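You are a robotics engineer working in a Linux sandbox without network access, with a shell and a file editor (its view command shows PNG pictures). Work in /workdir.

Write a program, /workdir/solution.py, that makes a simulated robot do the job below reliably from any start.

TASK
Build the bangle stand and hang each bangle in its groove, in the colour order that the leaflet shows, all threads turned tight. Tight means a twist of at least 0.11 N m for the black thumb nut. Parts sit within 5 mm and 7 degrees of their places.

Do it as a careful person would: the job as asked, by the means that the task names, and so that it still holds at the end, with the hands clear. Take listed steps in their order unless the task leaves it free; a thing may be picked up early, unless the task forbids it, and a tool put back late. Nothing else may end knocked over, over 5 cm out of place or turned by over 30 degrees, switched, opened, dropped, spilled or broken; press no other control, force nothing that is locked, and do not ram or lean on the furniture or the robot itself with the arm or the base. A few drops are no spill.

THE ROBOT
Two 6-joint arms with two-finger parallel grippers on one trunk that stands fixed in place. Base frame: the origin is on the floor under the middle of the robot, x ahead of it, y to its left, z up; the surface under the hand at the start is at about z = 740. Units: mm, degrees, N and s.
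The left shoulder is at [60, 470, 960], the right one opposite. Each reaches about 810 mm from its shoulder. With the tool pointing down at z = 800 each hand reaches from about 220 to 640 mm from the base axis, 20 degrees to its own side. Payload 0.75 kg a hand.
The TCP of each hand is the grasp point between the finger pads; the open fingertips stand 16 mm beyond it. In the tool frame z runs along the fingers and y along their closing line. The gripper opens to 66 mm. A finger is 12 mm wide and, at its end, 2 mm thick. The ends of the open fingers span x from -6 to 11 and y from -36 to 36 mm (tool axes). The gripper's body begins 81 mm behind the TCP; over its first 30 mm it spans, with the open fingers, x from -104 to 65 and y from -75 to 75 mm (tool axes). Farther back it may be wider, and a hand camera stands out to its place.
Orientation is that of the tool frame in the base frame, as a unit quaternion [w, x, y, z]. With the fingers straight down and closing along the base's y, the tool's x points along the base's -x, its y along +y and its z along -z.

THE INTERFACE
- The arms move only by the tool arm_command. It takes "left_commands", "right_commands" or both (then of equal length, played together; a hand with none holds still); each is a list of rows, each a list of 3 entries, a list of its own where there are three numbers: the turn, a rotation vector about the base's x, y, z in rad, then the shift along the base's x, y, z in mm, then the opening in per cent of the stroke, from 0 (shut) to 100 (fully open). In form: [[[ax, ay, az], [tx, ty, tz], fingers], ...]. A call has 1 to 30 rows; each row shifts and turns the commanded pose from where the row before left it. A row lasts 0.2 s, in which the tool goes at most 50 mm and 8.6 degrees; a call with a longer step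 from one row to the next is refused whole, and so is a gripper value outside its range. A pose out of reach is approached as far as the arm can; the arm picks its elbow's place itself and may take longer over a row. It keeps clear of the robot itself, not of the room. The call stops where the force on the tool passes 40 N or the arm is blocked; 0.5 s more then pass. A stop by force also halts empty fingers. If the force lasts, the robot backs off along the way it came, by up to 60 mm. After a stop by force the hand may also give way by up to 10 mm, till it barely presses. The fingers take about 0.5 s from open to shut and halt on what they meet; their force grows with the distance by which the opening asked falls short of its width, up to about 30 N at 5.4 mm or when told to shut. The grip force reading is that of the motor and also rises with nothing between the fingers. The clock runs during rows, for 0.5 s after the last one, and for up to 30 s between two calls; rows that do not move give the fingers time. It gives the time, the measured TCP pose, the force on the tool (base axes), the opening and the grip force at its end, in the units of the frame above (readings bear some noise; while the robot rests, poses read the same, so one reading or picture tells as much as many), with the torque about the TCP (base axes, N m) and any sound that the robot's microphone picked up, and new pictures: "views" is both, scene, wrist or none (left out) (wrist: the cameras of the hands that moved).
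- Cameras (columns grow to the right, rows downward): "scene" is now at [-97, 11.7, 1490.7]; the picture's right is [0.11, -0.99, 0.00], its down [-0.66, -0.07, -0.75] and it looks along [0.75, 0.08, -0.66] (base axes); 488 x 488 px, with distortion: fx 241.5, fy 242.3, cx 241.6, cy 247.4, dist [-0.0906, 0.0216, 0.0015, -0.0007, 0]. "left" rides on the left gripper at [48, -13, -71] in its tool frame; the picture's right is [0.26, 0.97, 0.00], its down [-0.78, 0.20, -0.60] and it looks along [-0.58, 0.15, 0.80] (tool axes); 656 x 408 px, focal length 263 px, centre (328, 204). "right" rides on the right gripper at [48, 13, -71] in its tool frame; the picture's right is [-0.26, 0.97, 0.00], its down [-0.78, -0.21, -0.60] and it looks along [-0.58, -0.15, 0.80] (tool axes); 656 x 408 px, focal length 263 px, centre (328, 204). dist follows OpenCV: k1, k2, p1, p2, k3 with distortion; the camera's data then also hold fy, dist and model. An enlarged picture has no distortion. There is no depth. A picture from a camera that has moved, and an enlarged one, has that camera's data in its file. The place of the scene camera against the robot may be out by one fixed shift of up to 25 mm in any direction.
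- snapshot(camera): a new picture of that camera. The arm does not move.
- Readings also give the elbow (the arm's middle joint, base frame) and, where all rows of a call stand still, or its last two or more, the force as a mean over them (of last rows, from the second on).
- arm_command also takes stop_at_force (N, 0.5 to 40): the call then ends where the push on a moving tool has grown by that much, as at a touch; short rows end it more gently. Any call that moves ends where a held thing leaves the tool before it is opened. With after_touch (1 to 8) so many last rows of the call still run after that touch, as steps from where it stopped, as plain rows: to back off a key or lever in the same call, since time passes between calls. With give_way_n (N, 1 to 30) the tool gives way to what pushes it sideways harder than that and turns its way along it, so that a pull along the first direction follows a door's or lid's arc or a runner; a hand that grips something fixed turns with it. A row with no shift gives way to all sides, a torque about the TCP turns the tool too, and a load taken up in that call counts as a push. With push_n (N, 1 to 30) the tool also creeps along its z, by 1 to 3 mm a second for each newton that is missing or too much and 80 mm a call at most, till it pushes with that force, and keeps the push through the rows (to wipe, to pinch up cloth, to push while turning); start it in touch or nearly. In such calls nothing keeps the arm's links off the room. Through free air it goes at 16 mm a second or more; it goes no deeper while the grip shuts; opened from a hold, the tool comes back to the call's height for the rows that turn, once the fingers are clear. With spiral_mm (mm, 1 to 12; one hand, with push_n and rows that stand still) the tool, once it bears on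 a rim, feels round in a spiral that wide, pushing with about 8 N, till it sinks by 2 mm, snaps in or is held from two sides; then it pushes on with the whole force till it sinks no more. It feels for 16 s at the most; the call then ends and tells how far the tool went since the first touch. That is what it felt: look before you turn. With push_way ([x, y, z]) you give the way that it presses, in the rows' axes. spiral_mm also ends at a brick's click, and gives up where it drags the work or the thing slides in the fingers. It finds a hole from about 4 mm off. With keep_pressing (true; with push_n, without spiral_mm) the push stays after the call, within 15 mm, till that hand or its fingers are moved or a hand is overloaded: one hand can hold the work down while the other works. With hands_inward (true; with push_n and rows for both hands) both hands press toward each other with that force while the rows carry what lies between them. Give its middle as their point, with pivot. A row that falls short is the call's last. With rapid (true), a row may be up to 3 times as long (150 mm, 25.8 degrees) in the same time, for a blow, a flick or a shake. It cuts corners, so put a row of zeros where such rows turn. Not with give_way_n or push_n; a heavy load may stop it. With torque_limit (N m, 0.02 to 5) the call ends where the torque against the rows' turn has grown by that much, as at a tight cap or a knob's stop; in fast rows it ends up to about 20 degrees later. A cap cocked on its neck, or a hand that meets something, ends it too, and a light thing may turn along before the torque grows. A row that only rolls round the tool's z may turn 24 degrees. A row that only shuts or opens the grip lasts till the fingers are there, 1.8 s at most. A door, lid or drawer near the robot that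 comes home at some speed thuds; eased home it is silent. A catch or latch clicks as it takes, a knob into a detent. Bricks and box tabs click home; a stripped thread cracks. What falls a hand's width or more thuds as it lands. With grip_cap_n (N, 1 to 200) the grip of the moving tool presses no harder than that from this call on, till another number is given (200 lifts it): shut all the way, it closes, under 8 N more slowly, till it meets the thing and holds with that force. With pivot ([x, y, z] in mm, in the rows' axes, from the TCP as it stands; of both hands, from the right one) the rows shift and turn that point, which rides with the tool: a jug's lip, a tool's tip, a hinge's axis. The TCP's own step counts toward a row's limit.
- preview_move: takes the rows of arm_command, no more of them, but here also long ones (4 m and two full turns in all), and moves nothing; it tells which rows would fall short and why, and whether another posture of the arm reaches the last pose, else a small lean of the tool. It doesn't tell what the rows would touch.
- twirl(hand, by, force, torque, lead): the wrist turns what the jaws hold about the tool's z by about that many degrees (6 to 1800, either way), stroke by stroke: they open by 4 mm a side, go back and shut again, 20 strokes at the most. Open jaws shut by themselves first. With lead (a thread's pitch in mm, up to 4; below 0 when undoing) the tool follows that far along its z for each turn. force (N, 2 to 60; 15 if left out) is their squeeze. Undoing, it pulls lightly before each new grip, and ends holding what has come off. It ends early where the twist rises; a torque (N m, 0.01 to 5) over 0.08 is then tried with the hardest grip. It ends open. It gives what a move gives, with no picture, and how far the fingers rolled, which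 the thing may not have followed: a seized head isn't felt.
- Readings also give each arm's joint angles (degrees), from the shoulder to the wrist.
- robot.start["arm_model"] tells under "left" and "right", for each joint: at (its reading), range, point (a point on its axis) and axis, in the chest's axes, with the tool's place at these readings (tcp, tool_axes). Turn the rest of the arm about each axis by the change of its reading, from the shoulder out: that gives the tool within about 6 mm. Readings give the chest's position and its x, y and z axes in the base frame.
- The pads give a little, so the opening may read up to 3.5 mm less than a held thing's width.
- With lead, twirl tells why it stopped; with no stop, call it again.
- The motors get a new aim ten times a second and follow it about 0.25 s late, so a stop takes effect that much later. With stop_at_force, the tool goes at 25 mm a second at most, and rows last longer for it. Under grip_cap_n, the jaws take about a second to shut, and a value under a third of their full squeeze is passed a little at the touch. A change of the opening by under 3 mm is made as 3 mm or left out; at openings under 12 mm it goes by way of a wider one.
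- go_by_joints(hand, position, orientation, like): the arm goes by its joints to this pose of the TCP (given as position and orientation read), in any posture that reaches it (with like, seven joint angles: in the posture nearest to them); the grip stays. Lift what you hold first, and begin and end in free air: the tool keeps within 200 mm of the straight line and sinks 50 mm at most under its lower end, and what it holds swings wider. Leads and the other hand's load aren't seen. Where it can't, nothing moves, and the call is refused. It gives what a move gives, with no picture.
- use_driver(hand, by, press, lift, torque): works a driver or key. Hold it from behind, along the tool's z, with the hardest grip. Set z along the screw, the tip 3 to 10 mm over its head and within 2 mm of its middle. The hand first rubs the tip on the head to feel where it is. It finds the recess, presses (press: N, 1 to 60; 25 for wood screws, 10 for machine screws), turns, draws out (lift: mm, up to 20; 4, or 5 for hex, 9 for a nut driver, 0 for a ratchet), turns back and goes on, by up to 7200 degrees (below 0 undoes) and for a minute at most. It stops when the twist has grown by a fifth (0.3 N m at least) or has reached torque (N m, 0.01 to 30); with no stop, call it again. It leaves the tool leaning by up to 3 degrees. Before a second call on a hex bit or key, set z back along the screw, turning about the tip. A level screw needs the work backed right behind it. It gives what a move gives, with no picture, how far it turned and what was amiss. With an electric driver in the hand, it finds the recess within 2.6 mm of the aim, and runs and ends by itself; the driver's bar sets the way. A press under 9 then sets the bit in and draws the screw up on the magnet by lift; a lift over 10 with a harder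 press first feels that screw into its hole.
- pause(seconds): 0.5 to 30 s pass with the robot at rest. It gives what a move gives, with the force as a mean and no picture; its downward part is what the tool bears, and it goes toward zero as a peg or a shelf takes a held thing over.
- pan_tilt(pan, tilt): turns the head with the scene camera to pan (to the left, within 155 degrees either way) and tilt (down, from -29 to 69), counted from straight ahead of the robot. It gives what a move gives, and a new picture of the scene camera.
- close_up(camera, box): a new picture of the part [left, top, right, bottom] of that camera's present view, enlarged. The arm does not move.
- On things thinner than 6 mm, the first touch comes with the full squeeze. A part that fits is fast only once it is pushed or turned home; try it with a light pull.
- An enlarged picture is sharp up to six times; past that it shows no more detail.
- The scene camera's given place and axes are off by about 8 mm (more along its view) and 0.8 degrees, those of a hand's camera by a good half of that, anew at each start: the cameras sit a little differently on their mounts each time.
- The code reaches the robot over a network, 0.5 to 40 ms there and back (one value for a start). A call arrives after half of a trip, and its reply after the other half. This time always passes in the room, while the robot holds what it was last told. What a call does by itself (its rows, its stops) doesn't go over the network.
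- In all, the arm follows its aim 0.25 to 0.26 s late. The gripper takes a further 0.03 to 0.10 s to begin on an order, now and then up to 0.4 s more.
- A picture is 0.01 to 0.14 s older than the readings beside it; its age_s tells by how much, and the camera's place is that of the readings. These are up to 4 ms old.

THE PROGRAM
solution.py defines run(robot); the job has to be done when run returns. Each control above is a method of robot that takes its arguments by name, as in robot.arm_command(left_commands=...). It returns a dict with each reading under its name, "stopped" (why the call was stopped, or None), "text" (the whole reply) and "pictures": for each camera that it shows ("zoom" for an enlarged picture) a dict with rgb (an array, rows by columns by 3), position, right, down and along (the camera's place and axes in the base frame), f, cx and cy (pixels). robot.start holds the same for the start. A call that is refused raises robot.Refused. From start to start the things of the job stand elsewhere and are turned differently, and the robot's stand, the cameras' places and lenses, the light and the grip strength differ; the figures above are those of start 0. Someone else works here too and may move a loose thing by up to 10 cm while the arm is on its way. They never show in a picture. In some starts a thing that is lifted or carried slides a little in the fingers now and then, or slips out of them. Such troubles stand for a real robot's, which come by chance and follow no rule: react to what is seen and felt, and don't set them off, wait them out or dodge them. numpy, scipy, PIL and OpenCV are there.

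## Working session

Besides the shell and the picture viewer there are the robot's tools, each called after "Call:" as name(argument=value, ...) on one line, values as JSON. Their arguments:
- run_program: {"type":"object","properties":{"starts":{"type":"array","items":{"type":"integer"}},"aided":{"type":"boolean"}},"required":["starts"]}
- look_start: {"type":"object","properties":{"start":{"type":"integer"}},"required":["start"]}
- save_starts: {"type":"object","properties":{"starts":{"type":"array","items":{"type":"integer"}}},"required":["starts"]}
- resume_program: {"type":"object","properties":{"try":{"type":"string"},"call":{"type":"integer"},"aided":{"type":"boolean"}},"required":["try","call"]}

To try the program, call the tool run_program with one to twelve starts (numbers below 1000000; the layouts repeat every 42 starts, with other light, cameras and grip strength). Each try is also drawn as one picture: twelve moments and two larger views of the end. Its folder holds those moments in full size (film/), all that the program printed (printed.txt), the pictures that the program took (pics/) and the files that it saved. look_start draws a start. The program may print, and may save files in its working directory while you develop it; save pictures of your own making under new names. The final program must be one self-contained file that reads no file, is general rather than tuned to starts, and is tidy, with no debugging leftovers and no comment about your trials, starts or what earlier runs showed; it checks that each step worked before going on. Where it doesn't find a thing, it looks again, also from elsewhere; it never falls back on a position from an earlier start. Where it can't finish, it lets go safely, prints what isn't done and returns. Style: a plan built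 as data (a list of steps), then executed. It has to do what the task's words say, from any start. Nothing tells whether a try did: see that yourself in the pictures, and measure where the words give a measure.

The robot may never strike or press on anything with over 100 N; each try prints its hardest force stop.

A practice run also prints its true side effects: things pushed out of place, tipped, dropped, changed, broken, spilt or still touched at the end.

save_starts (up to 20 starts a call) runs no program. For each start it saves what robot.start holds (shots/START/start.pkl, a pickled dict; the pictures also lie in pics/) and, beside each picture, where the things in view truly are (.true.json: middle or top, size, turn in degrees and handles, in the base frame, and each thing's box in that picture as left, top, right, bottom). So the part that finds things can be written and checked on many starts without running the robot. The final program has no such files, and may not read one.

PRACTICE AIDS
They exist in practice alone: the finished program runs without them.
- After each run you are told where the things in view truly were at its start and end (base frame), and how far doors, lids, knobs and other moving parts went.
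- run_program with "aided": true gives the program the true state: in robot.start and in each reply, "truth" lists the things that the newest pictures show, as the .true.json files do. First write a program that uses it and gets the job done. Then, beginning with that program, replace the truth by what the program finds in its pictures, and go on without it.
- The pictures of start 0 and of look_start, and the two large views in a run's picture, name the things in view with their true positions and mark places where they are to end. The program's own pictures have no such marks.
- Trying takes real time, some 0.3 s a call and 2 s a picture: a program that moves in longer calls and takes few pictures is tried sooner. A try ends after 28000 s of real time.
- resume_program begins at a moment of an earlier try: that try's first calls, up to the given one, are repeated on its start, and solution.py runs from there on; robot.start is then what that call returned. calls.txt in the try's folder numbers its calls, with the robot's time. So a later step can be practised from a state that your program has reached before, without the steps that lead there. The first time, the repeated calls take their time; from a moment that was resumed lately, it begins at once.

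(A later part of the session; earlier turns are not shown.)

```bash
cd /workdir; wc -l src/*.py; cat src/10_geometry.py src/20_kinematics.py src/25_solids.py
```

```text
   133 src/10_geometry.py
    68 src/20_kinematics.py
   201 src/25_solids.py
   357 src/30_vision.py
   230 src/40_parts.py
   293 src/50_robot.py
   160 src/55_planning.py
   139 src/57_sliding.py
   303 src/60_bench.py
   527 src/70_skills.py
    50 src/80_plan.py
  2461 total
"""Builds the bangle stand and hangs the bangles, by sight, with two soft arms."""

from collections import namedtuple
from contextlib import suppress
from functools import cached_property, lru_cache
from itertools import combinations, islice, product, takewhile

import cv2
import numpy as np
from scipy import ndimage
from scipy.linalg import block_diag
from scipy.optimize import linear_sum_assignment
from scipy.spatial.transform import Rotation

# ---------------------------------------------------------------- geometry

EX, EY, EZ = np.eye(3)
IDENTITY = np.eye(4)
rad, deg, norm = np.radians, np.degrees, np.linalg.norm


class Trouble(Exception):
    """A step did not work out."""


class Stopped(Trouble):
    """The robot has ended a move early."""


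def rot(vector):
    return Rotation.from_rotvec(vector).as_matrix()


def rotvec(matrix):
    return Rotation.from_matrix(matrix[:3, :3]).as_rotvec()


def frame(turn=None, place=None):
    out = IDENTITY.copy()
    if turn is not None:
        out[:3, :3] = turn
    if place is not None:
        out[:3, 3] = place
    return out


def spin(axis, angle):
    """The matrix that turns about a coordinate axis (0, 1 or 2)."""
    out, i, j = IDENTITY[:3, :3].copy(), (axis + 1) % 3, (axis + 2) % 3
    out[i, i] = out[j, j] = np.cos(angle)
    out[j, i] = np.sin(angle)
    out[i, j] = -out[j, i]
    return out


def shift(x=0.0, y=0.0, z=0.0):
    return frame(None, [x, y, z])


def turned(x=0.0, y=0.0, z=0.0):
    return frame(spin(2, rad(z)) @ spin(1, rad(y)) @ spin(0, rad(x)))


def level(place, yaw=0.0):
    return frame(spin(2, rad(yaw)), place)


def tool_pose(place, yaw=0.0, tilt=0.0):
    """Fingers down, camera facing yaw, the fingers then swung that way by tilt."""
    return frame(spin(2, rad(yaw)) @ spin(1, np.pi - rad(tilt)), place)


def inv(pose):
    return frame(pose[:3, :3].T, -pose[:3, :3].T @ pose[:3, 3])


def put(pose, points):
    return np.asarray(points, float) @ pose[:3, :3].T + pose[:3, 3]


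def unit(vectors):
    vectors = np.asarray(vectors, float)
    return vectors / np.maximum(norm(vectors, axis=-1, keepdims=True), 1e-12)


def yaw_of(vector):
    return deg(np.arctan2(vector[1], vector[0]))


def heading(yaw):
    return np.array([np.cos(rad(yaw)), np.sin(rad(yaw)), 0.0])


def wrap(angle):
    return (angle + 180) % 360 - 180


def angle_between(a, b):
    return deg(np.arccos(np.clip(unit(a) @ unit(b), -1, 1)))


def turn_about(point, vector):
    turn = rot(vector)
    return frame(turn, point - turn @ point)


def twist(motion, point):
    """A rigid motion as its rotation vector and the shift of one point."""
    return np.r_[rotvec(motion), put(motion, point) - point]


def apart(a, b):
    """How far two poses are from each other, in mm and in degrees."""
    return norm(a[:3, 3] - b[:3, 3]), deg(norm(rotvec(a @ inv(b))))


def near(a, b, distance, angle):
    return (np.less(apart(a, b), (distance, angle))).all()


def blend(a, b, share):
    return frame(rot(share * rotvec(b @ inv(a))) @ a[:3, :3], a[:3, 3] + share * (b[:3, 3] - a[:3, 3]))


def spread(turn, move, axes=IDENTITY):
    """The covariance of a twist, from deviations in degrees and mm along the axes of a frame."""
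    deviations = np.r_[rad(np.broadcast_to(turn, 3)), np.broadcast_to(move, 3)]
    root = np.kron(np.eye(2), axes[:3, :3]) * deviations
    return root @ root.T


def first(item):
    return item[0]
# -------------------------------------------------------------- kinematics

SIDE = {"left": -1.0, "right": 1.0}
SHOULDER = {"left": np.array([60.0, 470.0, 960.0]), "right": np.array([60.0, -470.0, 960.0])}
ELBOW, FOREARM, HAND = np.array([59.6, 0.0, 300.0]), 300.0, 199.7
JOINT_RANGE = rad([[-173, 173], [-100, 68], [19, 165], [-173, 173], [8, 122], [-173, 173]])
LINK_MASSES = [(1, 0.8, [20, 0, 210]), (2, 0.32, [0, 0, 105]), (3, 0.41, [0, 0, 50]),
               (4, 0.12, [0, 0, 45]), (5, 0.75, [-8, 0, 0])]

# Errors of an arm: joint zeros, base shift, base tilt, link lengths, sag per N m, camera mount.
ERROR_SD = np.r_[rad([1.5, 1.5, 2, 3, 2, 3]), [15, 15, 8], rad([0.8, 0.8]), [4, 4, 2],
                 rad([0.05, 0.15, 0.3, 0.4, 0.2]), rad([0.4, 0.4, 0.4]), [3, 3, 5]]
NO_ERROR = np.zeros(len(ERROR_SD))


def links(hand, q, error=NO_ERROR):
    """The frames of the six joints and of the tool."""
    side = SIDE[hand]
    steps = [(2, side, [0, 0, 0]), (1, 1, [0, 0, 0]), (1, 1, ELBOW + error[11] * EZ),
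             (2, side, [0, 0, 200 + error[12]]), (1, 1, [0, 0, 100]), (2, side, [0, 0, 104.7 + error[13]])]
    pose = frame(spin(0, error[9]) @ spin(1, error[10]), SHOULDER[hand] + error[6:9])
    out = []
    for angle, (axis, sign, offset) in zip(q, steps):
        pose = pose @ frame(spin(axis, sign * angle), offset)
        out.append(pose)
    return out + [pose @ shift(z=95)]


def joint_axes(hand, frames):
    side = SIDE[hand]
    axes = [f[:3, i] * s for f, i, s in zip(frames, [2, 1, 1, 2, 1, 2], [side, 1, 1, side, 1, side])]
    return np.array(axes), np.array([f[:3, 3] for f in frames[:6]])


def gravity_torque(hand, q):
    frames = links(hand, q)
    axes, points = joint_axes(hand, frames)
    torque = np.zeros(6)
    for link, mass, centre in LINK_MASSES:
        arms = put(frames[link], centre) - points[:link + 1]
        torque[:link + 1] += (axes[:link + 1] * np.cross(arms, -9.81e-3 * mass * EZ)).sum(1)
    return torque


def true_links(hand, q, error):
    return links(hand, q + error[:6] + np.r_[0, error[14:19]] * gravity_torque(hand, q), error)


def within_range(q, spare=0.0):
    return q is not None and (q > JOINT_RANGE[:, 0] + rad(spare)).all() and (q < JOINT_RANGE[:, 1] - rad(spare)).all()


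def solve_joints(hand, pose):
    """Joint angles, elbow up, for a tool pose as the motors read it; None if it is too far."""
    side, upper = SIDE[hand], norm(ELBOW)
    wrist = pose[:3, 3] - HAND * pose[:3, 2] - SHOULDER[hand]
    cosine = (wrist @ wrist - upper ** 2 - FOREARM ** 2) / (2 * upper * FOREARM)
    if abs(cosine) >= 1:
        return None
    bend, kink = np.arccos(cosine), np.arctan2(ELBOW[0], ELBOW[2])
    waist = np.arctan2(wrist[1], wrist[0])
    shoulder = (np.arctan2(norm(wrist[:2]), wrist[2]) - kink
                - np.arctan2(FOREARM * np.sin(bend), upper + FOREARM * cosine))
    rest = (spin(2, waist) @ spin(1, shoulder + bend + kink)).T @ pose[:3, :3]
    return np.array([side * waist, shoulder, bend + kink, side * np.arctan2(rest[1, 2], rest[0, 2]),
                     np.arccos(np.clip(rest[2, 2], -1, 1)), side * np.arctan2(rest[2, 1], -rest[2, 0])])




# ------------------------------------------------------------------ solids

# How an edge looks: the outline of a material, a crease in it, or the lip of a dark hole.
OUTLINE, CREASE, LIP = range(3)
GRAIN = 7.0      # the spacing of the surface points by which clearance is judged


def edge_rows(points, along, outward, kind):
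    count = len(points)
    return np.c_[points, np.broadcast_to(along, (count, 3)), np.broadcast_to(outward, (count, 3)),
                 np.broadcast_to(kind, count)]


def stations(start, end, step):
    count = max(2, int(norm(np.subtract(end, start)) / step))
    return start + np.subtract(end, start) * ((np.arange(count) + 0.5) / count)[:, None]


def facing_edges(rows, eye):
    """Of rows [point, along, normal, normal], the edges that can be seen, as outlines or creases."""
    sight = unit(eye - rows[:, :3])
    one, two = (sight * rows[:, 6:9]).sum(1), (sight * rows[:, 9:12]).sum(1)
    low, high = np.minimum(one, two), np.maximum(one, two)
    kind = np.where(low > 0.04, CREASE, OUTLINE)
    return edge_rows(rows[:, :3], rows[:, 3:6], rows[:, 6:9] + rows[:, 9:12], kind)[high > 0.04]


def slab(start, way, limit):
    """The stretch of lines start + t * way for which all their components stay under the limit."""
    way = np.where(np.abs(way) < 1e-9, 1e-9, way)
    t = (limit - start) / way
    return np.where(way < 0, t, 0).max(-1).clip(0), np.where(way > 0, t, 1).min(-1).clip(None, 1)


def convex_mask(pixels, size):
    corners = cv2.convexHull(np.round(np.clip(pixels, -3000, 3000) * 8).astype(np.int32))
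    return cv2.fillConvexPoly(np.zeros(size[::-1], np.uint8), corners, 1, shift=3)


class Block:
    """A solid between two level rectangles, each given as (x from, x to, y from, y to, z)."""

    FACES = [(0, 1, 2, 3), (4, 5, 6, 7)] + [(i, (i + 1) % 4, (i + 1) % 4 + 4, i + 4) for i in range(4)]

    def __init__(self, bottom, top, step=3.0, open_ends=()):
        self.step, self.open_ends = step, open_ends
        self.corners = np.array([[r[i], r[j], r[4]] for r in (bottom, top)
                                 for i, j in ((0, 2), (1, 2), (1, 3), (0, 3))], float)
        self.quads = quads = self.corners[np.array(self.FACES)]
        normals = unit(np.cross(quads[:, 2] - quads[:, 0], quads[:, 3] - quads[:, 1]))
        self.normals = normals * np.sign(((quads.mean(1) - self.corners.mean(0)) * normals).sum(1))[:, None]
        self.limits = (self.normals * quads[:, 0]).sum(1)

    @cached_property
    def rows(self):
        rows = []
        for a, b in combinations(range(6), 2):
            ends = self.corners[sorted(set(self.FACES[a]) & set(self.FACES[b]))]
            if len(ends) and a not in self.open_ends:
                points = stations(*ends, self.step)
                rows.append(np.c_[points, np.tile(np.r_[unit(ends[1] - ends[0]), self.normals[a], self.normals[b]],
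                                                  (len(points), 1))])
        return np.vstack(rows)

    @cached_property
    def points(self):
        """Points on the faces; on broad faces, only along their sides."""
        faces = []
        for a, b, c, d in self.quads:
            counts = [int(norm(side) / GRAIN) + 2 for side in (b - a, d - a)]
            grid = np.linspace(np.linspace(a, b, counts[0]), np.linspace(d, c, counts[0]), counts[1])
            faces += [grid[[0, -1]], grid[:, [0, -1]]] if min(counts) > 12 else [grid]
        return np.unique(np.vstack([face.reshape(-1, 3) for face in faces]).round(1), axis=0)

    def edges(self, eye):
        return facing_edges(self.rows, eye)

    def hides(self, points, ends, grow=-0.15):
        enter, leave = slab(points @ self.normals.T, (ends - points) @ self.normals.T, self.limits + grow)
        return leave > enter

    def gap(self, points):
        return (self.normals @ points.T - self.limits[:, None]).max(0)

    def mask(self, project, size):
        return convex_mask(project(self.corners), size)


def box(length, width, low, high, step=3.0, x=0.0, y=0.0):
    sides = (x - length / 2, x + length / 2, y - width / 2, y + width / 2)
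    return Block(sides + (low,), sides + (high,), step)


class Tube:
    """A cylinder along one coordinate axis, with or without a bore. rims tells which ends show as edges."""

    def __init__(self, radius, low, high, bore=0.0, axis=2, step=3.0, rims=(-1, 1)):
        self.radius, self.low, self.high, self.bore, self.step = radius, low, high, bore, step
        self.axis, self.index = np.eye(3)[axis], axis
        out = self.spokes(step)
        self.rows = np.vstack([np.zeros((0, 12))] + [
            np.c_[r * out + z * self.axis, np.cross(self.axis, out), sign * out, np.tile(end * self.axis, (len(out), 1))]
            for r, sign in ((radius, 1), (bore, -1)) for z, end in ((low, -1), (high, 1)) if r and end in rims])
        self.corners = np.vstack([radius * out + z * self.axis for z in (low, high)])
        self.points = np.vstack([r * self.spokes(GRAIN) + z * self.axis for r in (radius, bore or radius / 2)
                                 for z in np.linspace(low, high, int((high - low) / GRAIN) + 2 if r == radius else 2)])

    def spokes(self, step):
        angles = np.linspace(0, 2 * np.pi, max(12, int(2 * np.pi * self.radius / step)), endpoint=False)
        return np.roll(np.c_[0 * angles, np.cos(angles), np.sin(angles)], self.index, 1)

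    def flat(self, vectors):
        return vectors * (1 - self.axis)

    def edges(self, eye):
        rows, toward = [facing_edges(self.rows, eye)], self.flat(eye)
        if norm(toward) > 1.05 * self.radius:
            line = stations(self.low * self.axis, self.high * self.axis, self.step)
            for side in (-1, 1):
                out = spin(self.index, side * np.arccos(self.radius / norm(toward))) @ unit(toward)
                rows.append(edge_rows(line + self.radius * out, self.axis, out, OUTLINE))
        rows = np.vstack(rows)
        return rows[~self.hides(rows[:, :3], eye)] if self.bore else rows

    def hides(self, points, ends, grow=-0.15):
        both, way = np.array([self.axis, -self.axis]).T, ends - points
        enter, leave = slab(points @ both, way @ both, np.array([self.high, -self.low]) + grow)
        start, way = self.flat(points), self.flat(way)
        square = np.maximum((way ** 2).sum(-1), 1e-9)
        middle = -(start * way).sum(-1) / square
        nearest = norm(start + middle[..., None] * way, axis=-1)
        outer, inner = (np.sqrt(np.maximum(r ** 2 - nearest ** 2, 0) / square)
                        for r in (self.radius + grow, max(self.bore - grow, 0) * (self.bore > 0)))
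        enter, leave = np.maximum(enter, middle - outer), np.minimum(leave, middle + outer)
        return (leave > enter) & ((enter < middle - inner) | (leave > middle + inner))

    def gap(self, points):
        along, out = points @ self.axis, norm(self.flat(points), axis=-1)
        return np.max([along - self.high, self.low - along, out - self.radius,
                       self.bore - out if self.bore else out - self.radius], axis=0)

    def mask(self, project, size):
        mask = convex_mask(project(self.corners), size)
        if self.bore:
            front, back = (convex_mask(project(self.bore * self.spokes(self.step) + z * self.axis), size)
                           for z in (self.low, self.high))
            mask &= 1 - (front & back)
        return mask


def hole_lips(centre, width, step=3.0):
    rows = []
    for (along, across), side in product(((EX, EY), (EY, EX)), (-1, 1)):
        middle = np.array(centre) + side * across * width / 2
        rows.append(edge_rows(stations(middle - 0.4 * width * along, middle + 0.4 * width * along, step),
                              along, -side * across, LIP))
    return np.vstack(rows)


# Solids of one material. hue is the colour direction in which it stands out, if it has one;
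# marks gives further edges for a place of the eye; stroke is the width of the dark print on it;
# rim is a looser test of its material, for the pixels just inside an edge.
Skin = namedtuple("Skin", "solids material hue marks stroke rim", defaults=(None, None, 0.0, None))


class Shape:
    """A body made of skins. hull is a plainer form of it, by which it hides and touches other things."""

    def __init__(self, *skins, hull=None):
        self.skins = skins
        self.solids = [solid for skin in skins for solid in skin.solids] or hull
        self.hull = hull or self.solids
        self.corners = np.vstack([solid.corners for solid in self.hull])
        self.middle = (self.corners.min(0) + self.corners.max(0)) / 2
        self.radius = norm(self.corners - self.middle, axis=1).max()

    @cached_property
    def points(self):
        return np.vstack([solid.points for solid in self.solids])

    def edges(self, skin, eye):
        """The edges of one skin that the body itself does not hide."""
        groups = [solid.edges(eye) for solid in skin.solids]
        rows = np.vstack(groups)
        points, keep = rows[:, :3] + 0.4 * unit(eye - rows[:, :3]), np.ones(len(rows), bool)
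        for solid in self.solids:
            own = np.repeat([solid is owner for owner in skin.solids], [len(group) for group in groups])
            keep &= own | ~solid.hides(points, eye)
        return np.vstack([rows[keep]] + ([skin.marks(eye)] if skin.marks else []))

    def hides(self, points, ends, grow=-0.15):
        return np.any([solid.hides(points, ends, grow) for solid in self.hull], axis=0)

    def gap(self, points):
        return min(solid.gap(points).min() for solid in self.hull)


def mask_of(solids, pose, project, size):
    return np.bitwise_or.reduce([solid.mask(lambda points: project(put(pose, points)), size) for solid in solids])
```

```bash
cd /workdir; cat src/30_vision.py
```

```text
# ------------------------------------------------------------------ vision

EXACT = spread(1e-3, 1e-2)
WOOD_HUE, DARK_HUE = np.array([1.0, 0.0, -1.0]), np.full(3, -0.5)


def camera_pose(picture):
    u, _, vt = np.linalg.svd(np.array([picture["right"], picture["down"], picture["along"]]).T)
    return frame(u @ vt, picture["position"])


def white_point(rgb):
    pixels = rgb[::4, ::4].reshape(-1, 3).astype(float)
    light = pixels.mean(1)
    plain = (light > 90) & (pixels.max(1) < 250) & (np.ptp(pixels, axis=1) < 0.25 * light)
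    return np.median(pixels[plain] / light[plain, None], axis=0) if plain.sum() > 100 else np.ones(3)


def sample(image, pixels):
    grid = pixels.reshape(pixels.shape[0], -1, 2).astype(np.float32)
    out = cv2.remap(image, grid[..., 0], grid[..., 1], cv2.INTER_LINEAR, borderMode=cv2.BORDER_REPLICATE)
    return out.reshape(pixels.shape[:-1] + image.shape[2:])


def plane_points(pose, half, step):
    """A grid on the x-y plane of a frame, with its rows along y."""
    x, y = np.meshgrid(*(np.arange(-int(h / step), int(h / step) + 1) * step for h in np.broadcast_to(half, 2)))
    return put(pose, np.stack([x, y, 0 * x], -1))


class View:
    """A picture without distortion, white balanced. slack is the covariance of its camera's pose."""

    def __init__(self, picture, pose, white):
        self.pose, self.f, self.slack = pose, picture["f"], EXACT
        self.centre = np.array([picture["cx"], picture["cy"]]) - 0.5
        self.image = cv2.GaussianBlur((picture["rgb"] / white).astype(np.float32), (0, 0), 0.7)
        self.size = np.array(self.image.shape[1::-1])
        self.blind, self.cleaned = np.zeros(self.image.shape[:2], np.uint8), {0: self.image}

    @property
    def eye(self):
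        return self.pose[:3, 3]

    def without_print(self, radius):
        """The picture with thin dark strokes wiped out."""
        if radius not in self.cleaned:
            self.cleaned[radius] = cv2.morphologyEx(self.image, cv2.MORPH_CLOSE, np.ones((2 * radius + 1,) * 2))
        return self.cleaned[radius]

    def depth(self, points):
        return (np.asarray(points) - self.eye) @ self.pose[:3, 2]

    def project(self, points):
        local = put(inv(self.pose), points)
        return self.centre + self.f * local[..., :2] / np.maximum(local[..., 2:], 1e-3)

    def rays(self, pixels):
        flat = (np.asarray(pixels, float) - self.centre) / self.f
        return np.concatenate([flat, np.ones(flat.shape[:-1] + (1,))], -1) @ self.pose[:3, :3].T

    def onto(self, points, height):
        """Where the lines of sight through these points cross a level plane."""
        rays = points - self.eye
        return self.eye + rays * (height - self.eye[2]) / np.minimum(rays[..., 2:], -1)

    def shows(self, pixels, margin=3):
        inside = ((pixels >= margin) & (pixels <= self.size - 1 - margin)).all(-1)
        index = np.clip(np.round(pixels), 0, self.size - 1).astype(int)
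        return inside & (self.blind[index[..., 1], index[..., 0]] == 0)

    def cover(self, shape, pose, grow):
        """Mark as blind what a shape hides."""
        ray = put(pose, shape.middle) - self.eye
        span = np.arcsin(min(1.0, shape.radius / norm(ray))) + np.arctan(norm(self.size) / 2 / self.f)
        if angle_between(ray, self.rays(self.size / 2)) > deg(span) + 5:
            return
        columns, rows = np.meshgrid(np.arange(1.5, self.size[0], 4), np.arange(1.5, self.size[1], 4))
        ends = put(inv(pose), self.eye + 3000 * self.rays(np.stack([columns, rows], -1)))
        hidden = shape.hides(ends, put(inv(pose), self.eye), grow).astype(np.uint8)
        self.blind |= cv2.resize(hidden, tuple(self.size), interpolation=cv2.INTER_NEAREST)

    def plan(self, pose, half, step):
        """The picture as it falls on the x-y plane of a frame, and where it is valid."""
        pixels = self.project(plane_points(pose, half, step))
        return sample(self.image, pixels), self.shows(pixels)

    def overlaps(self, shape, pose, other, place):
        """Whether two shapes may overlap in this view."""
        rays = [put(pose, shape.middle) - self.eye, put(place, other.middle) - self.eye]
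        spans = [np.arcsin(min(1.0, body.radius / norm(ray))) for body, ray in zip((shape, other), rays)]
        return angle_between(*rays) < deg(sum(spans))


def edge_peaks(view, skin, points, along, outward, kind, reach):
    """For each model edge point, the picture edge found along its normal within reach pixels."""
    pixel = view.project(points)
    tangent = unit(view.project(points + 0.1 * along) - pixel)
    normal = tangent[:, ::-1] * [-1, 1]
    normal *= np.where(((view.project(points + 0.1 * outward) - pixel) * normal).sum(1) < 0, -1, 1)[:, None]
    step = 0.5 if reach <= 6 else 1.0
    offsets = np.arange(-reach - 4, reach + 4.01, step)
    grid = (pixel[:, None, None] + offsets[None, :, None, None] * normal[:, None, None]
            + np.array([-1.5, 0, 1.5])[None, None, :, None] * tangent[:, None, None])
    colour = sample(view.without_print(round(skin.stroke * view.f / view.depth(points[0]) / 2)), grid).mean(2)

    def beside(values, pixels):
        return np.roll(values, -int(pixels / step), axis=1)

    drop = beside(colour, -1) - beside(colour, 1)
    inner, outer, matter = beside(colour, -3), beside(colour, 3), (skin.rim or skin.material)(colour)
    own, other = beside(matter, -3), beside(matter, 3)
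    if skin.hue is None:
        outline, differs = 0.5 * norm(drop, axis=-1), ~other | (norm(outer - inner, axis=-1) > 30)
    else:
        outline, differs = drop @ skin.hue, outer @ skin.hue < inner @ skin.hue - 0.4 * np.abs(inner @ skin.hue)
    kind = kind[:, None]
    strength = np.choose(kind, [outline, 0.5 * np.abs(drop.mean(-1)), 0.5 * drop.mean(-1)])
    creased = (own | other) & (np.abs(offsets) < 3) if skin.hue is None else own & other
    fits = np.choose(kind, [own & differs, creased, own & (outer.mean(-1) < 0.75 * inner.mean(-1))])
    peak = (strength >= beside(strength, step)) & (strength > beside(strength, -step)) & (strength > 3)
    score = np.where(peak & fits & (np.abs(offsets) <= reach),
                     np.minimum(strength, 25) * np.exp(-0.5 * (offsets / reach) ** 2), 0)
    row, best = np.arange(len(points)), score.argmax(1)
    before, here, after = (strength[row, best + i] for i in (-1, 0, 1))
    fine = np.clip(0.5 * (before - after) / np.minimum(before - 2 * here + after, -1e-6), -1, 1)
    found = pixel + (offsets[best] + step * fine)[:, None] * normal
    return found, normal, (score[row, best] > 0) & view.shows(found)


def visible_edges(shape, skin, pose, view, others, margin):
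    rows = shape.edges(skin, put(inv(pose), view.eye))
    points = put(pose, rows[:, :3])
    end_on = np.abs((unit(points - view.eye) @ pose[:3, :3] * rows[:, 3:6]).sum(1)) > 0.97
    keep = (view.depth(points) > 20) & view.shows(view.project(points), -margin) & ~end_on
    rows, points = rows[keep], points[keep]
    keep, sight = np.ones(len(rows), bool), unit(points - view.eye)
    for other, place in others:
        if view.overlaps(shape, pose, other, place):
            back = inv(place)
            keep &= ~other.hides(put(back, points - 2 * sight), put(back, view.eye), 0.7)
            if other.skins and other.skins[0].material is skin.material:
                for solid in other.skins[0].solids:
                    before = solid.hides(put(back, points), put(back, points + 600 * sight))
                    rows[before & (rows[:, 9] == OUTLINE), 9] = CREASE
    return rows[keep]


class Guess:
    """A shape at a supposed pose. doubt is the covariance of its twist about a point.

    After a match, share tells how much of its visible outline was found, and count at how many edge points.
    """

    def __init__(self, shape, pose, doubt, about=None):
        self.shape, self.start, self.doubt, self.motion = shape, pose, doubt, IDENTITY
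        self.about = pose[:3, 3] if about is None else about
        self.share, self.count, self.info = 0.0, 0, None

    @property
    def pose(self):
        return self.motion @ self.start

    def fit(self, views, others=(), reaches=(12, 6, 3, 2)):
        match([self], views, others, reaches)
        return self


def best_fit(guesses, enough):
    """The first guess that has this share of its outline, else the one with most edge points."""
    tried = []
    for guess in guesses:
        if guess.share >= enough:
            return guess
        tried.append(guess)
    return max(tried, key=lambda guess: guess.count)


def traces(guesses, view, drift, others, reach):
    """The picture edges near those of the guessed shapes; reach is in units of at least a pixel and half a mm."""
    for number, guess in enumerate(guesses):
        pose = drift @ guess.pose
        grain = np.clip(view.f / max(view.depth(put(pose, guess.shape.middle)), 50) / 2, 1, 3)
        pixels = max(3, round(reach * grain))
        around = [(shape, drift @ place)
                  for shape, place in list(others) + [(g.shape, g.pose) for g in guesses if g is not guess]]
        for skin in guess.shape.skins:
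            rows = visible_edges(guess.shape, skin, pose, view, around, pixels - 6)
            if len(rows):
                turn, kind = pose[:3, :3].T, rows[:, 9].astype(int)
                found, normal, good = edge_peaks(view, skin, put(pose, rows[:, :3]), rows[:, 3:6] @ turn,
                                                 rows[:, 6:9] @ turn, kind, pixels)
                yield number, rows[good, :3], kind[good], found[good], normal[good] / grain, ((kind == OUTLINE).sum(), len(kind))


def match(guesses, views, others=(), reaches=(12, 6, 3, 2)):
    """Move the guesses, and the views within their slack, till the shapes' edges lie on those in the pictures.

    others are (shape, pose) pairs that may be in the way. Returns, for each view, the motion that takes true
    places to where that view shows them.
    """
    drifts = [Guess(None, IDENTITY, view.slack, guesses[0].about) for view in views]
    unknowns = guesses + drifts
    prior = block_diag(*[np.linalg.inv(unknown.doubt) for unknown in unknowns])
    for reach in reaches:
        seen = [(index, view, trace) for index, (view, drift) in enumerate(zip(views, drifts), len(guesses))
                for trace in traces(guesses, view, drift.motion, others, reach)]
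        for step in range(5):
            scale, tally = max(0.5, 0.5 * reach * 0.6 ** step), np.zeros((len(guesses), 4), int)
            centres = [put(unknown.motion, unknown.about) for unknown in unknowns]
            info = np.zeros_like(prior)
            push = -prior @ np.concatenate([twist(unknown.motion, unknown.about) for unknown in unknowns])
            for index, view, (number, points, kind, found, normal, totals) in seen:
                points = put(unknowns[index].motion @ guesses[number].pose, points)
                local = put(inv(view.pose), points)
                miss = ((found - view.project(points)) * normal).sum(1)
                slope = np.c_[normal, -(normal * local[:, :2]).sum(1) / local[:, 2]] * view.f / local[:, 2:]
                slope = slope @ view.pose[:3, :3].T
                slope = np.hstack([np.c_[np.cross(points - centres[i], slope), slope] for i in (number, index)])
                weight = np.where(kind == LIP, 0.3, 1) / (1 + (miss / scale) ** 2) ** 2 / max(1, scale) ** 2
                used = np.r_[6 * number:6 * number + 6, 6 * index:6 * index + 6]
                info[np.ix_(used, used)] += slope.T @ (slope * weight[:, None])
                push[used] += slope.T @ (weight * miss)
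                close = np.abs(miss) < 1.5
                tally[number] += close.sum(), (close & (kind == OUTLINE)).sum(), *totals
            changes = np.linalg.solve(info + prior, push).reshape(-1, 6)
            for unknown, centre, change in zip(unknowns, centres, changes):
                unknown.motion = frame(None, change[3:]) @ turn_about(centre, change[:3]) @ unknown.motion
    for number, (guess, (count, hits, outlines, edges)) in enumerate(zip(guesses, tally)):
        guess.count, guess.share = count, max(hits / max(outlines, 12), count / max(edges, 12))
        guess.info = info[6 * number:6 * number + 6, 6 * number:6 * number + 6]
    return [drift.motion for drift in drifts]


def slide_onto(shape, pose, view, reach):
    """The pose swung about the camera so that the shape covers most of its material, within reach pixels."""
    shrink, skin = max(1.0, reach / 20), shape.skins[0]
    size = (view.size / shrink).astype(int)
    mask = mask_of(skin.solids, pose, lambda points: view.project(points) / shrink, size)
    template = 2.0 * mask - cv2.dilate(mask, np.ones((11, 11), np.uint8))
    score = np.where(skin.material(view.image), 1.0, np.where(view.image.mean(-1) > 60, -1.0, 0)) * (view.blind == 0)
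    pad = int(reach / shrink)
    score = np.pad(cv2.resize(score, tuple(size), interpolation=cv2.INTER_AREA), pad)
    fits = cv2.matchTemplate(score.astype(np.float32), template.astype(np.float32), cv2.TM_CCORR)
    fits *= 1 - 0.03 * (np.mgrid[-1:1:fits.shape[0] * 1j, -1:1:fits.shape[1] * 1j] ** 2).sum(0)
    moved = (np.array(cv2.minMaxLoc(fits)[3]) - pad) * shrink
    middle = np.argwhere(mask).mean(0)[::-1] * shrink if mask.any() else view.centre
    return turn_about(view.eye, np.cross(unit(view.rays(middle)), unit(view.rays(middle + moved)))) @ pose


def evidence(view, skin, others, distance):
    """A map of a skin's material: 1 where it shows, 0 where it does not, between where known things may hide it."""
    shown, hidden = skin.material(view.image) & (view.blind == 0), view.blind > 0
    if skin.hue is DARK_HUE:
        grey, size = view.image.mean(-1), int(min(36 * view.f / distance, 250))
        shown &= grey < 0.48 * cv2.blur(cv2.morphologyEx(grey, cv2.MORPH_CLOSE, np.ones((size, size))), (size, size))
    for shape, pose in others:
        if shape.skins and view.depth(put(pose, shape.corners)).min() > 20:
            hidden |= mask_of(shape.solids, pose, view.project, view.size) > 0
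            for theirs in shape.skins:
                if theirs.material is skin.material:
                    shown &= cv2.dilate(mask_of(theirs.solids, pose, view.project, view.size), np.ones((5, 5))) == 0
    return np.where(shown, 1.0, 0.4 * hidden).astype(np.float32)


def templates(shape, pose, view, centre, step):
    """For each skin, its picture on the level plane through centre, less a band around the whole shape."""
    half = int(np.abs(view.onto(put(pose, shape.corners), centre[2]) - centre).max().clip(0, 300) / step) + 7
    masks = [mask_of(skin.solids, pose, lambda points: (view.onto(points, centre[2]) - centre)[:, :2] / step + half,
                     [2 * half + 1] * 2) for skin in shape.skins]
    whole = np.bitwise_or.reduce(masks)
    band = cv2.dilate(whole, cv2.getStructuringElement(cv2.MORPH_ELLIPSE, (9, 9))) - whole
    insides = [mask * (np.sum(masks, axis=0) == 1) for mask in masks]
    areas = np.array([max(inside.sum(), 1) for inside in insides], float)
    return [(np.sqrt(area) / np.sqrt(areas).sum() * (inside / area - band / max(band.sum(), 1))).astype(np.float32)
            for inside, area in zip(insides, areas)]


def likeness(view, shape, poses, others=()):
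    """For each pose, how much more of the shape's materials shows inside its outline than around it."""
    maps, scores = [evidence(view, skin, others, view.depth(poses[0][:3, 3])) for skin in shape.skins], []
    for pose in poses:
        centre = put(pose, shape.middle)
        patterns = templates(shape, pose, view, centre, 1.0)
        pixels = view.project(plane_points(level(centre), len(patterns[0]) // 2, 1.0))
        scores.append(sum((sample(image, pixels) * pattern).sum() for image, pattern in zip(maps, patterns)))
    return np.array(scores)


def hollowness(view, shape, pose):
    """Above zero if the picture is dark where the shape has a hole, and below if it is not."""
    marks = shape.skins[0].marks
    lips = marks(put(inv(pose), view.eye))[:, :3] if marks else []
    if not len(lips):
        return 0.0
    middle = lips.mean(0)
    inside, around = (np.median(sample(view.image, view.project(put(pose, middle + size * (lips - middle)))))
                      for size in (0.5, 2.0))
    return 0.75 - min(inside / max(around, 1), 1)


def search(view, shape, rests, centre, reach, others=(), count=3):
    """Where a shape may lie on the level through centre and within reach of it: (likeness, pose), best first.

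    A rest is a way to lie, as a pose over the support and the turns about the vertical that are worth trying.
    """
    maps = [evidence(view, skin, others, norm(centre - view.eye)) for skin in shape.skins]
    step, peaks = float(np.clip(shape.radius / 20, 1, 2.5)), []
    for rest, yaws in rests:
        middle = put(rest, shape.middle)
        tiles = int(reach * np.ptp(put(rest, shape.corners)[:, 2]) / (9 * norm(centre - view.eye))) + 1
        half = reach / tiles
        border = int(1.5 * shape.radius / step) + 8
        for x, y in product(np.linspace(half - reach, reach - half, tiles), repeat=2):
            spot = centre + [x, y, middle[2]]
            points = plane_points(level(spot), half + border * step, step)
            pixels, inner = view.project(points), np.s_[border:-border, border:-border]
            plans = [np.where(view.shows(pixels, 0), sample(image, pixels), np.float32(0.4)) for image in maps]
            if max(plan.max() for plan in plans) < 0.9:
                continue
            poses = [level(spot, yaw) @ shift(*-middle) @ rest for yaw in yaws]
            scores = np.array([sum(cv2.filter2D(plan, -1, pattern)[inner] for plan, pattern
                                   in zip(plans, templates(shape, pose, view, spot, step))) for pose in poses])
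            best = scores.max(0)
            for row, column in np.argwhere((best > 0.2) & (best == cv2.dilate(best, np.ones((15, 15))))):
                pose = shift(*points[inner][row, column] - spot) @ poses[scores[:, row, column].argmax()]
                peaks.append((float(best[row, column]), pose))
    return sorted(peaks, key=first, reverse=True)[:count]


def find_rectangle(view, material, half, inner, outer, around, reach, step, yaws):
    """How well and where a level rectangle fits near a pose; its material reaches inner mm in from its sides."""
    size = int((norm(half) + outer) / step) + 1
    points = plane_points(around, np.add(reach, size * step), step)
    pixels, best = view.project(points), (-np.inf, None)
    shown = (material(sample(view.image, pixels)) & view.shows(pixels)).astype(np.float32)
    for yaw in yaws:
        beyond = (np.abs(plane_points(turned(z=-yaw), size * step + 0.1, step)[..., :2]) - half).max(-1)
        inside = (beyond < 0) & (beyond >= -inner)
        band = (beyond < outer) & (beyond >= -inner - outer) & ~inside
        template = (inside / inside.sum() - band / band.sum()).astype(np.float32)
        _, score, _, (column, row) = cv2.minMaxLoc(cv2.matchTemplate(shown, template, cv2.TM_CCORR))
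        best = max(best, (score, level(points[row + size, column + size], yaw_of(around[:3, 0]) + yaw)), key=first)
    return best


def find_line(view, around, half, yaws, response):
    """The frame, turned about a pose, along whose y axis a response of the picture is strongest, and that strength."""
    best = (-np.inf, None)
    for yaw in yaws:
        pose = around @ turned(z=yaw)
        colour, valid = view.plan(pose, half, 2.0)
        strength = np.median(response(colour.mean(-1)) * valid, axis=0)[5:-5]
        best = max(best, (strength.max(), pose @ shift(x=2.0 * strength.argmax() + 10 - half[0])), key=first)
    return best
```

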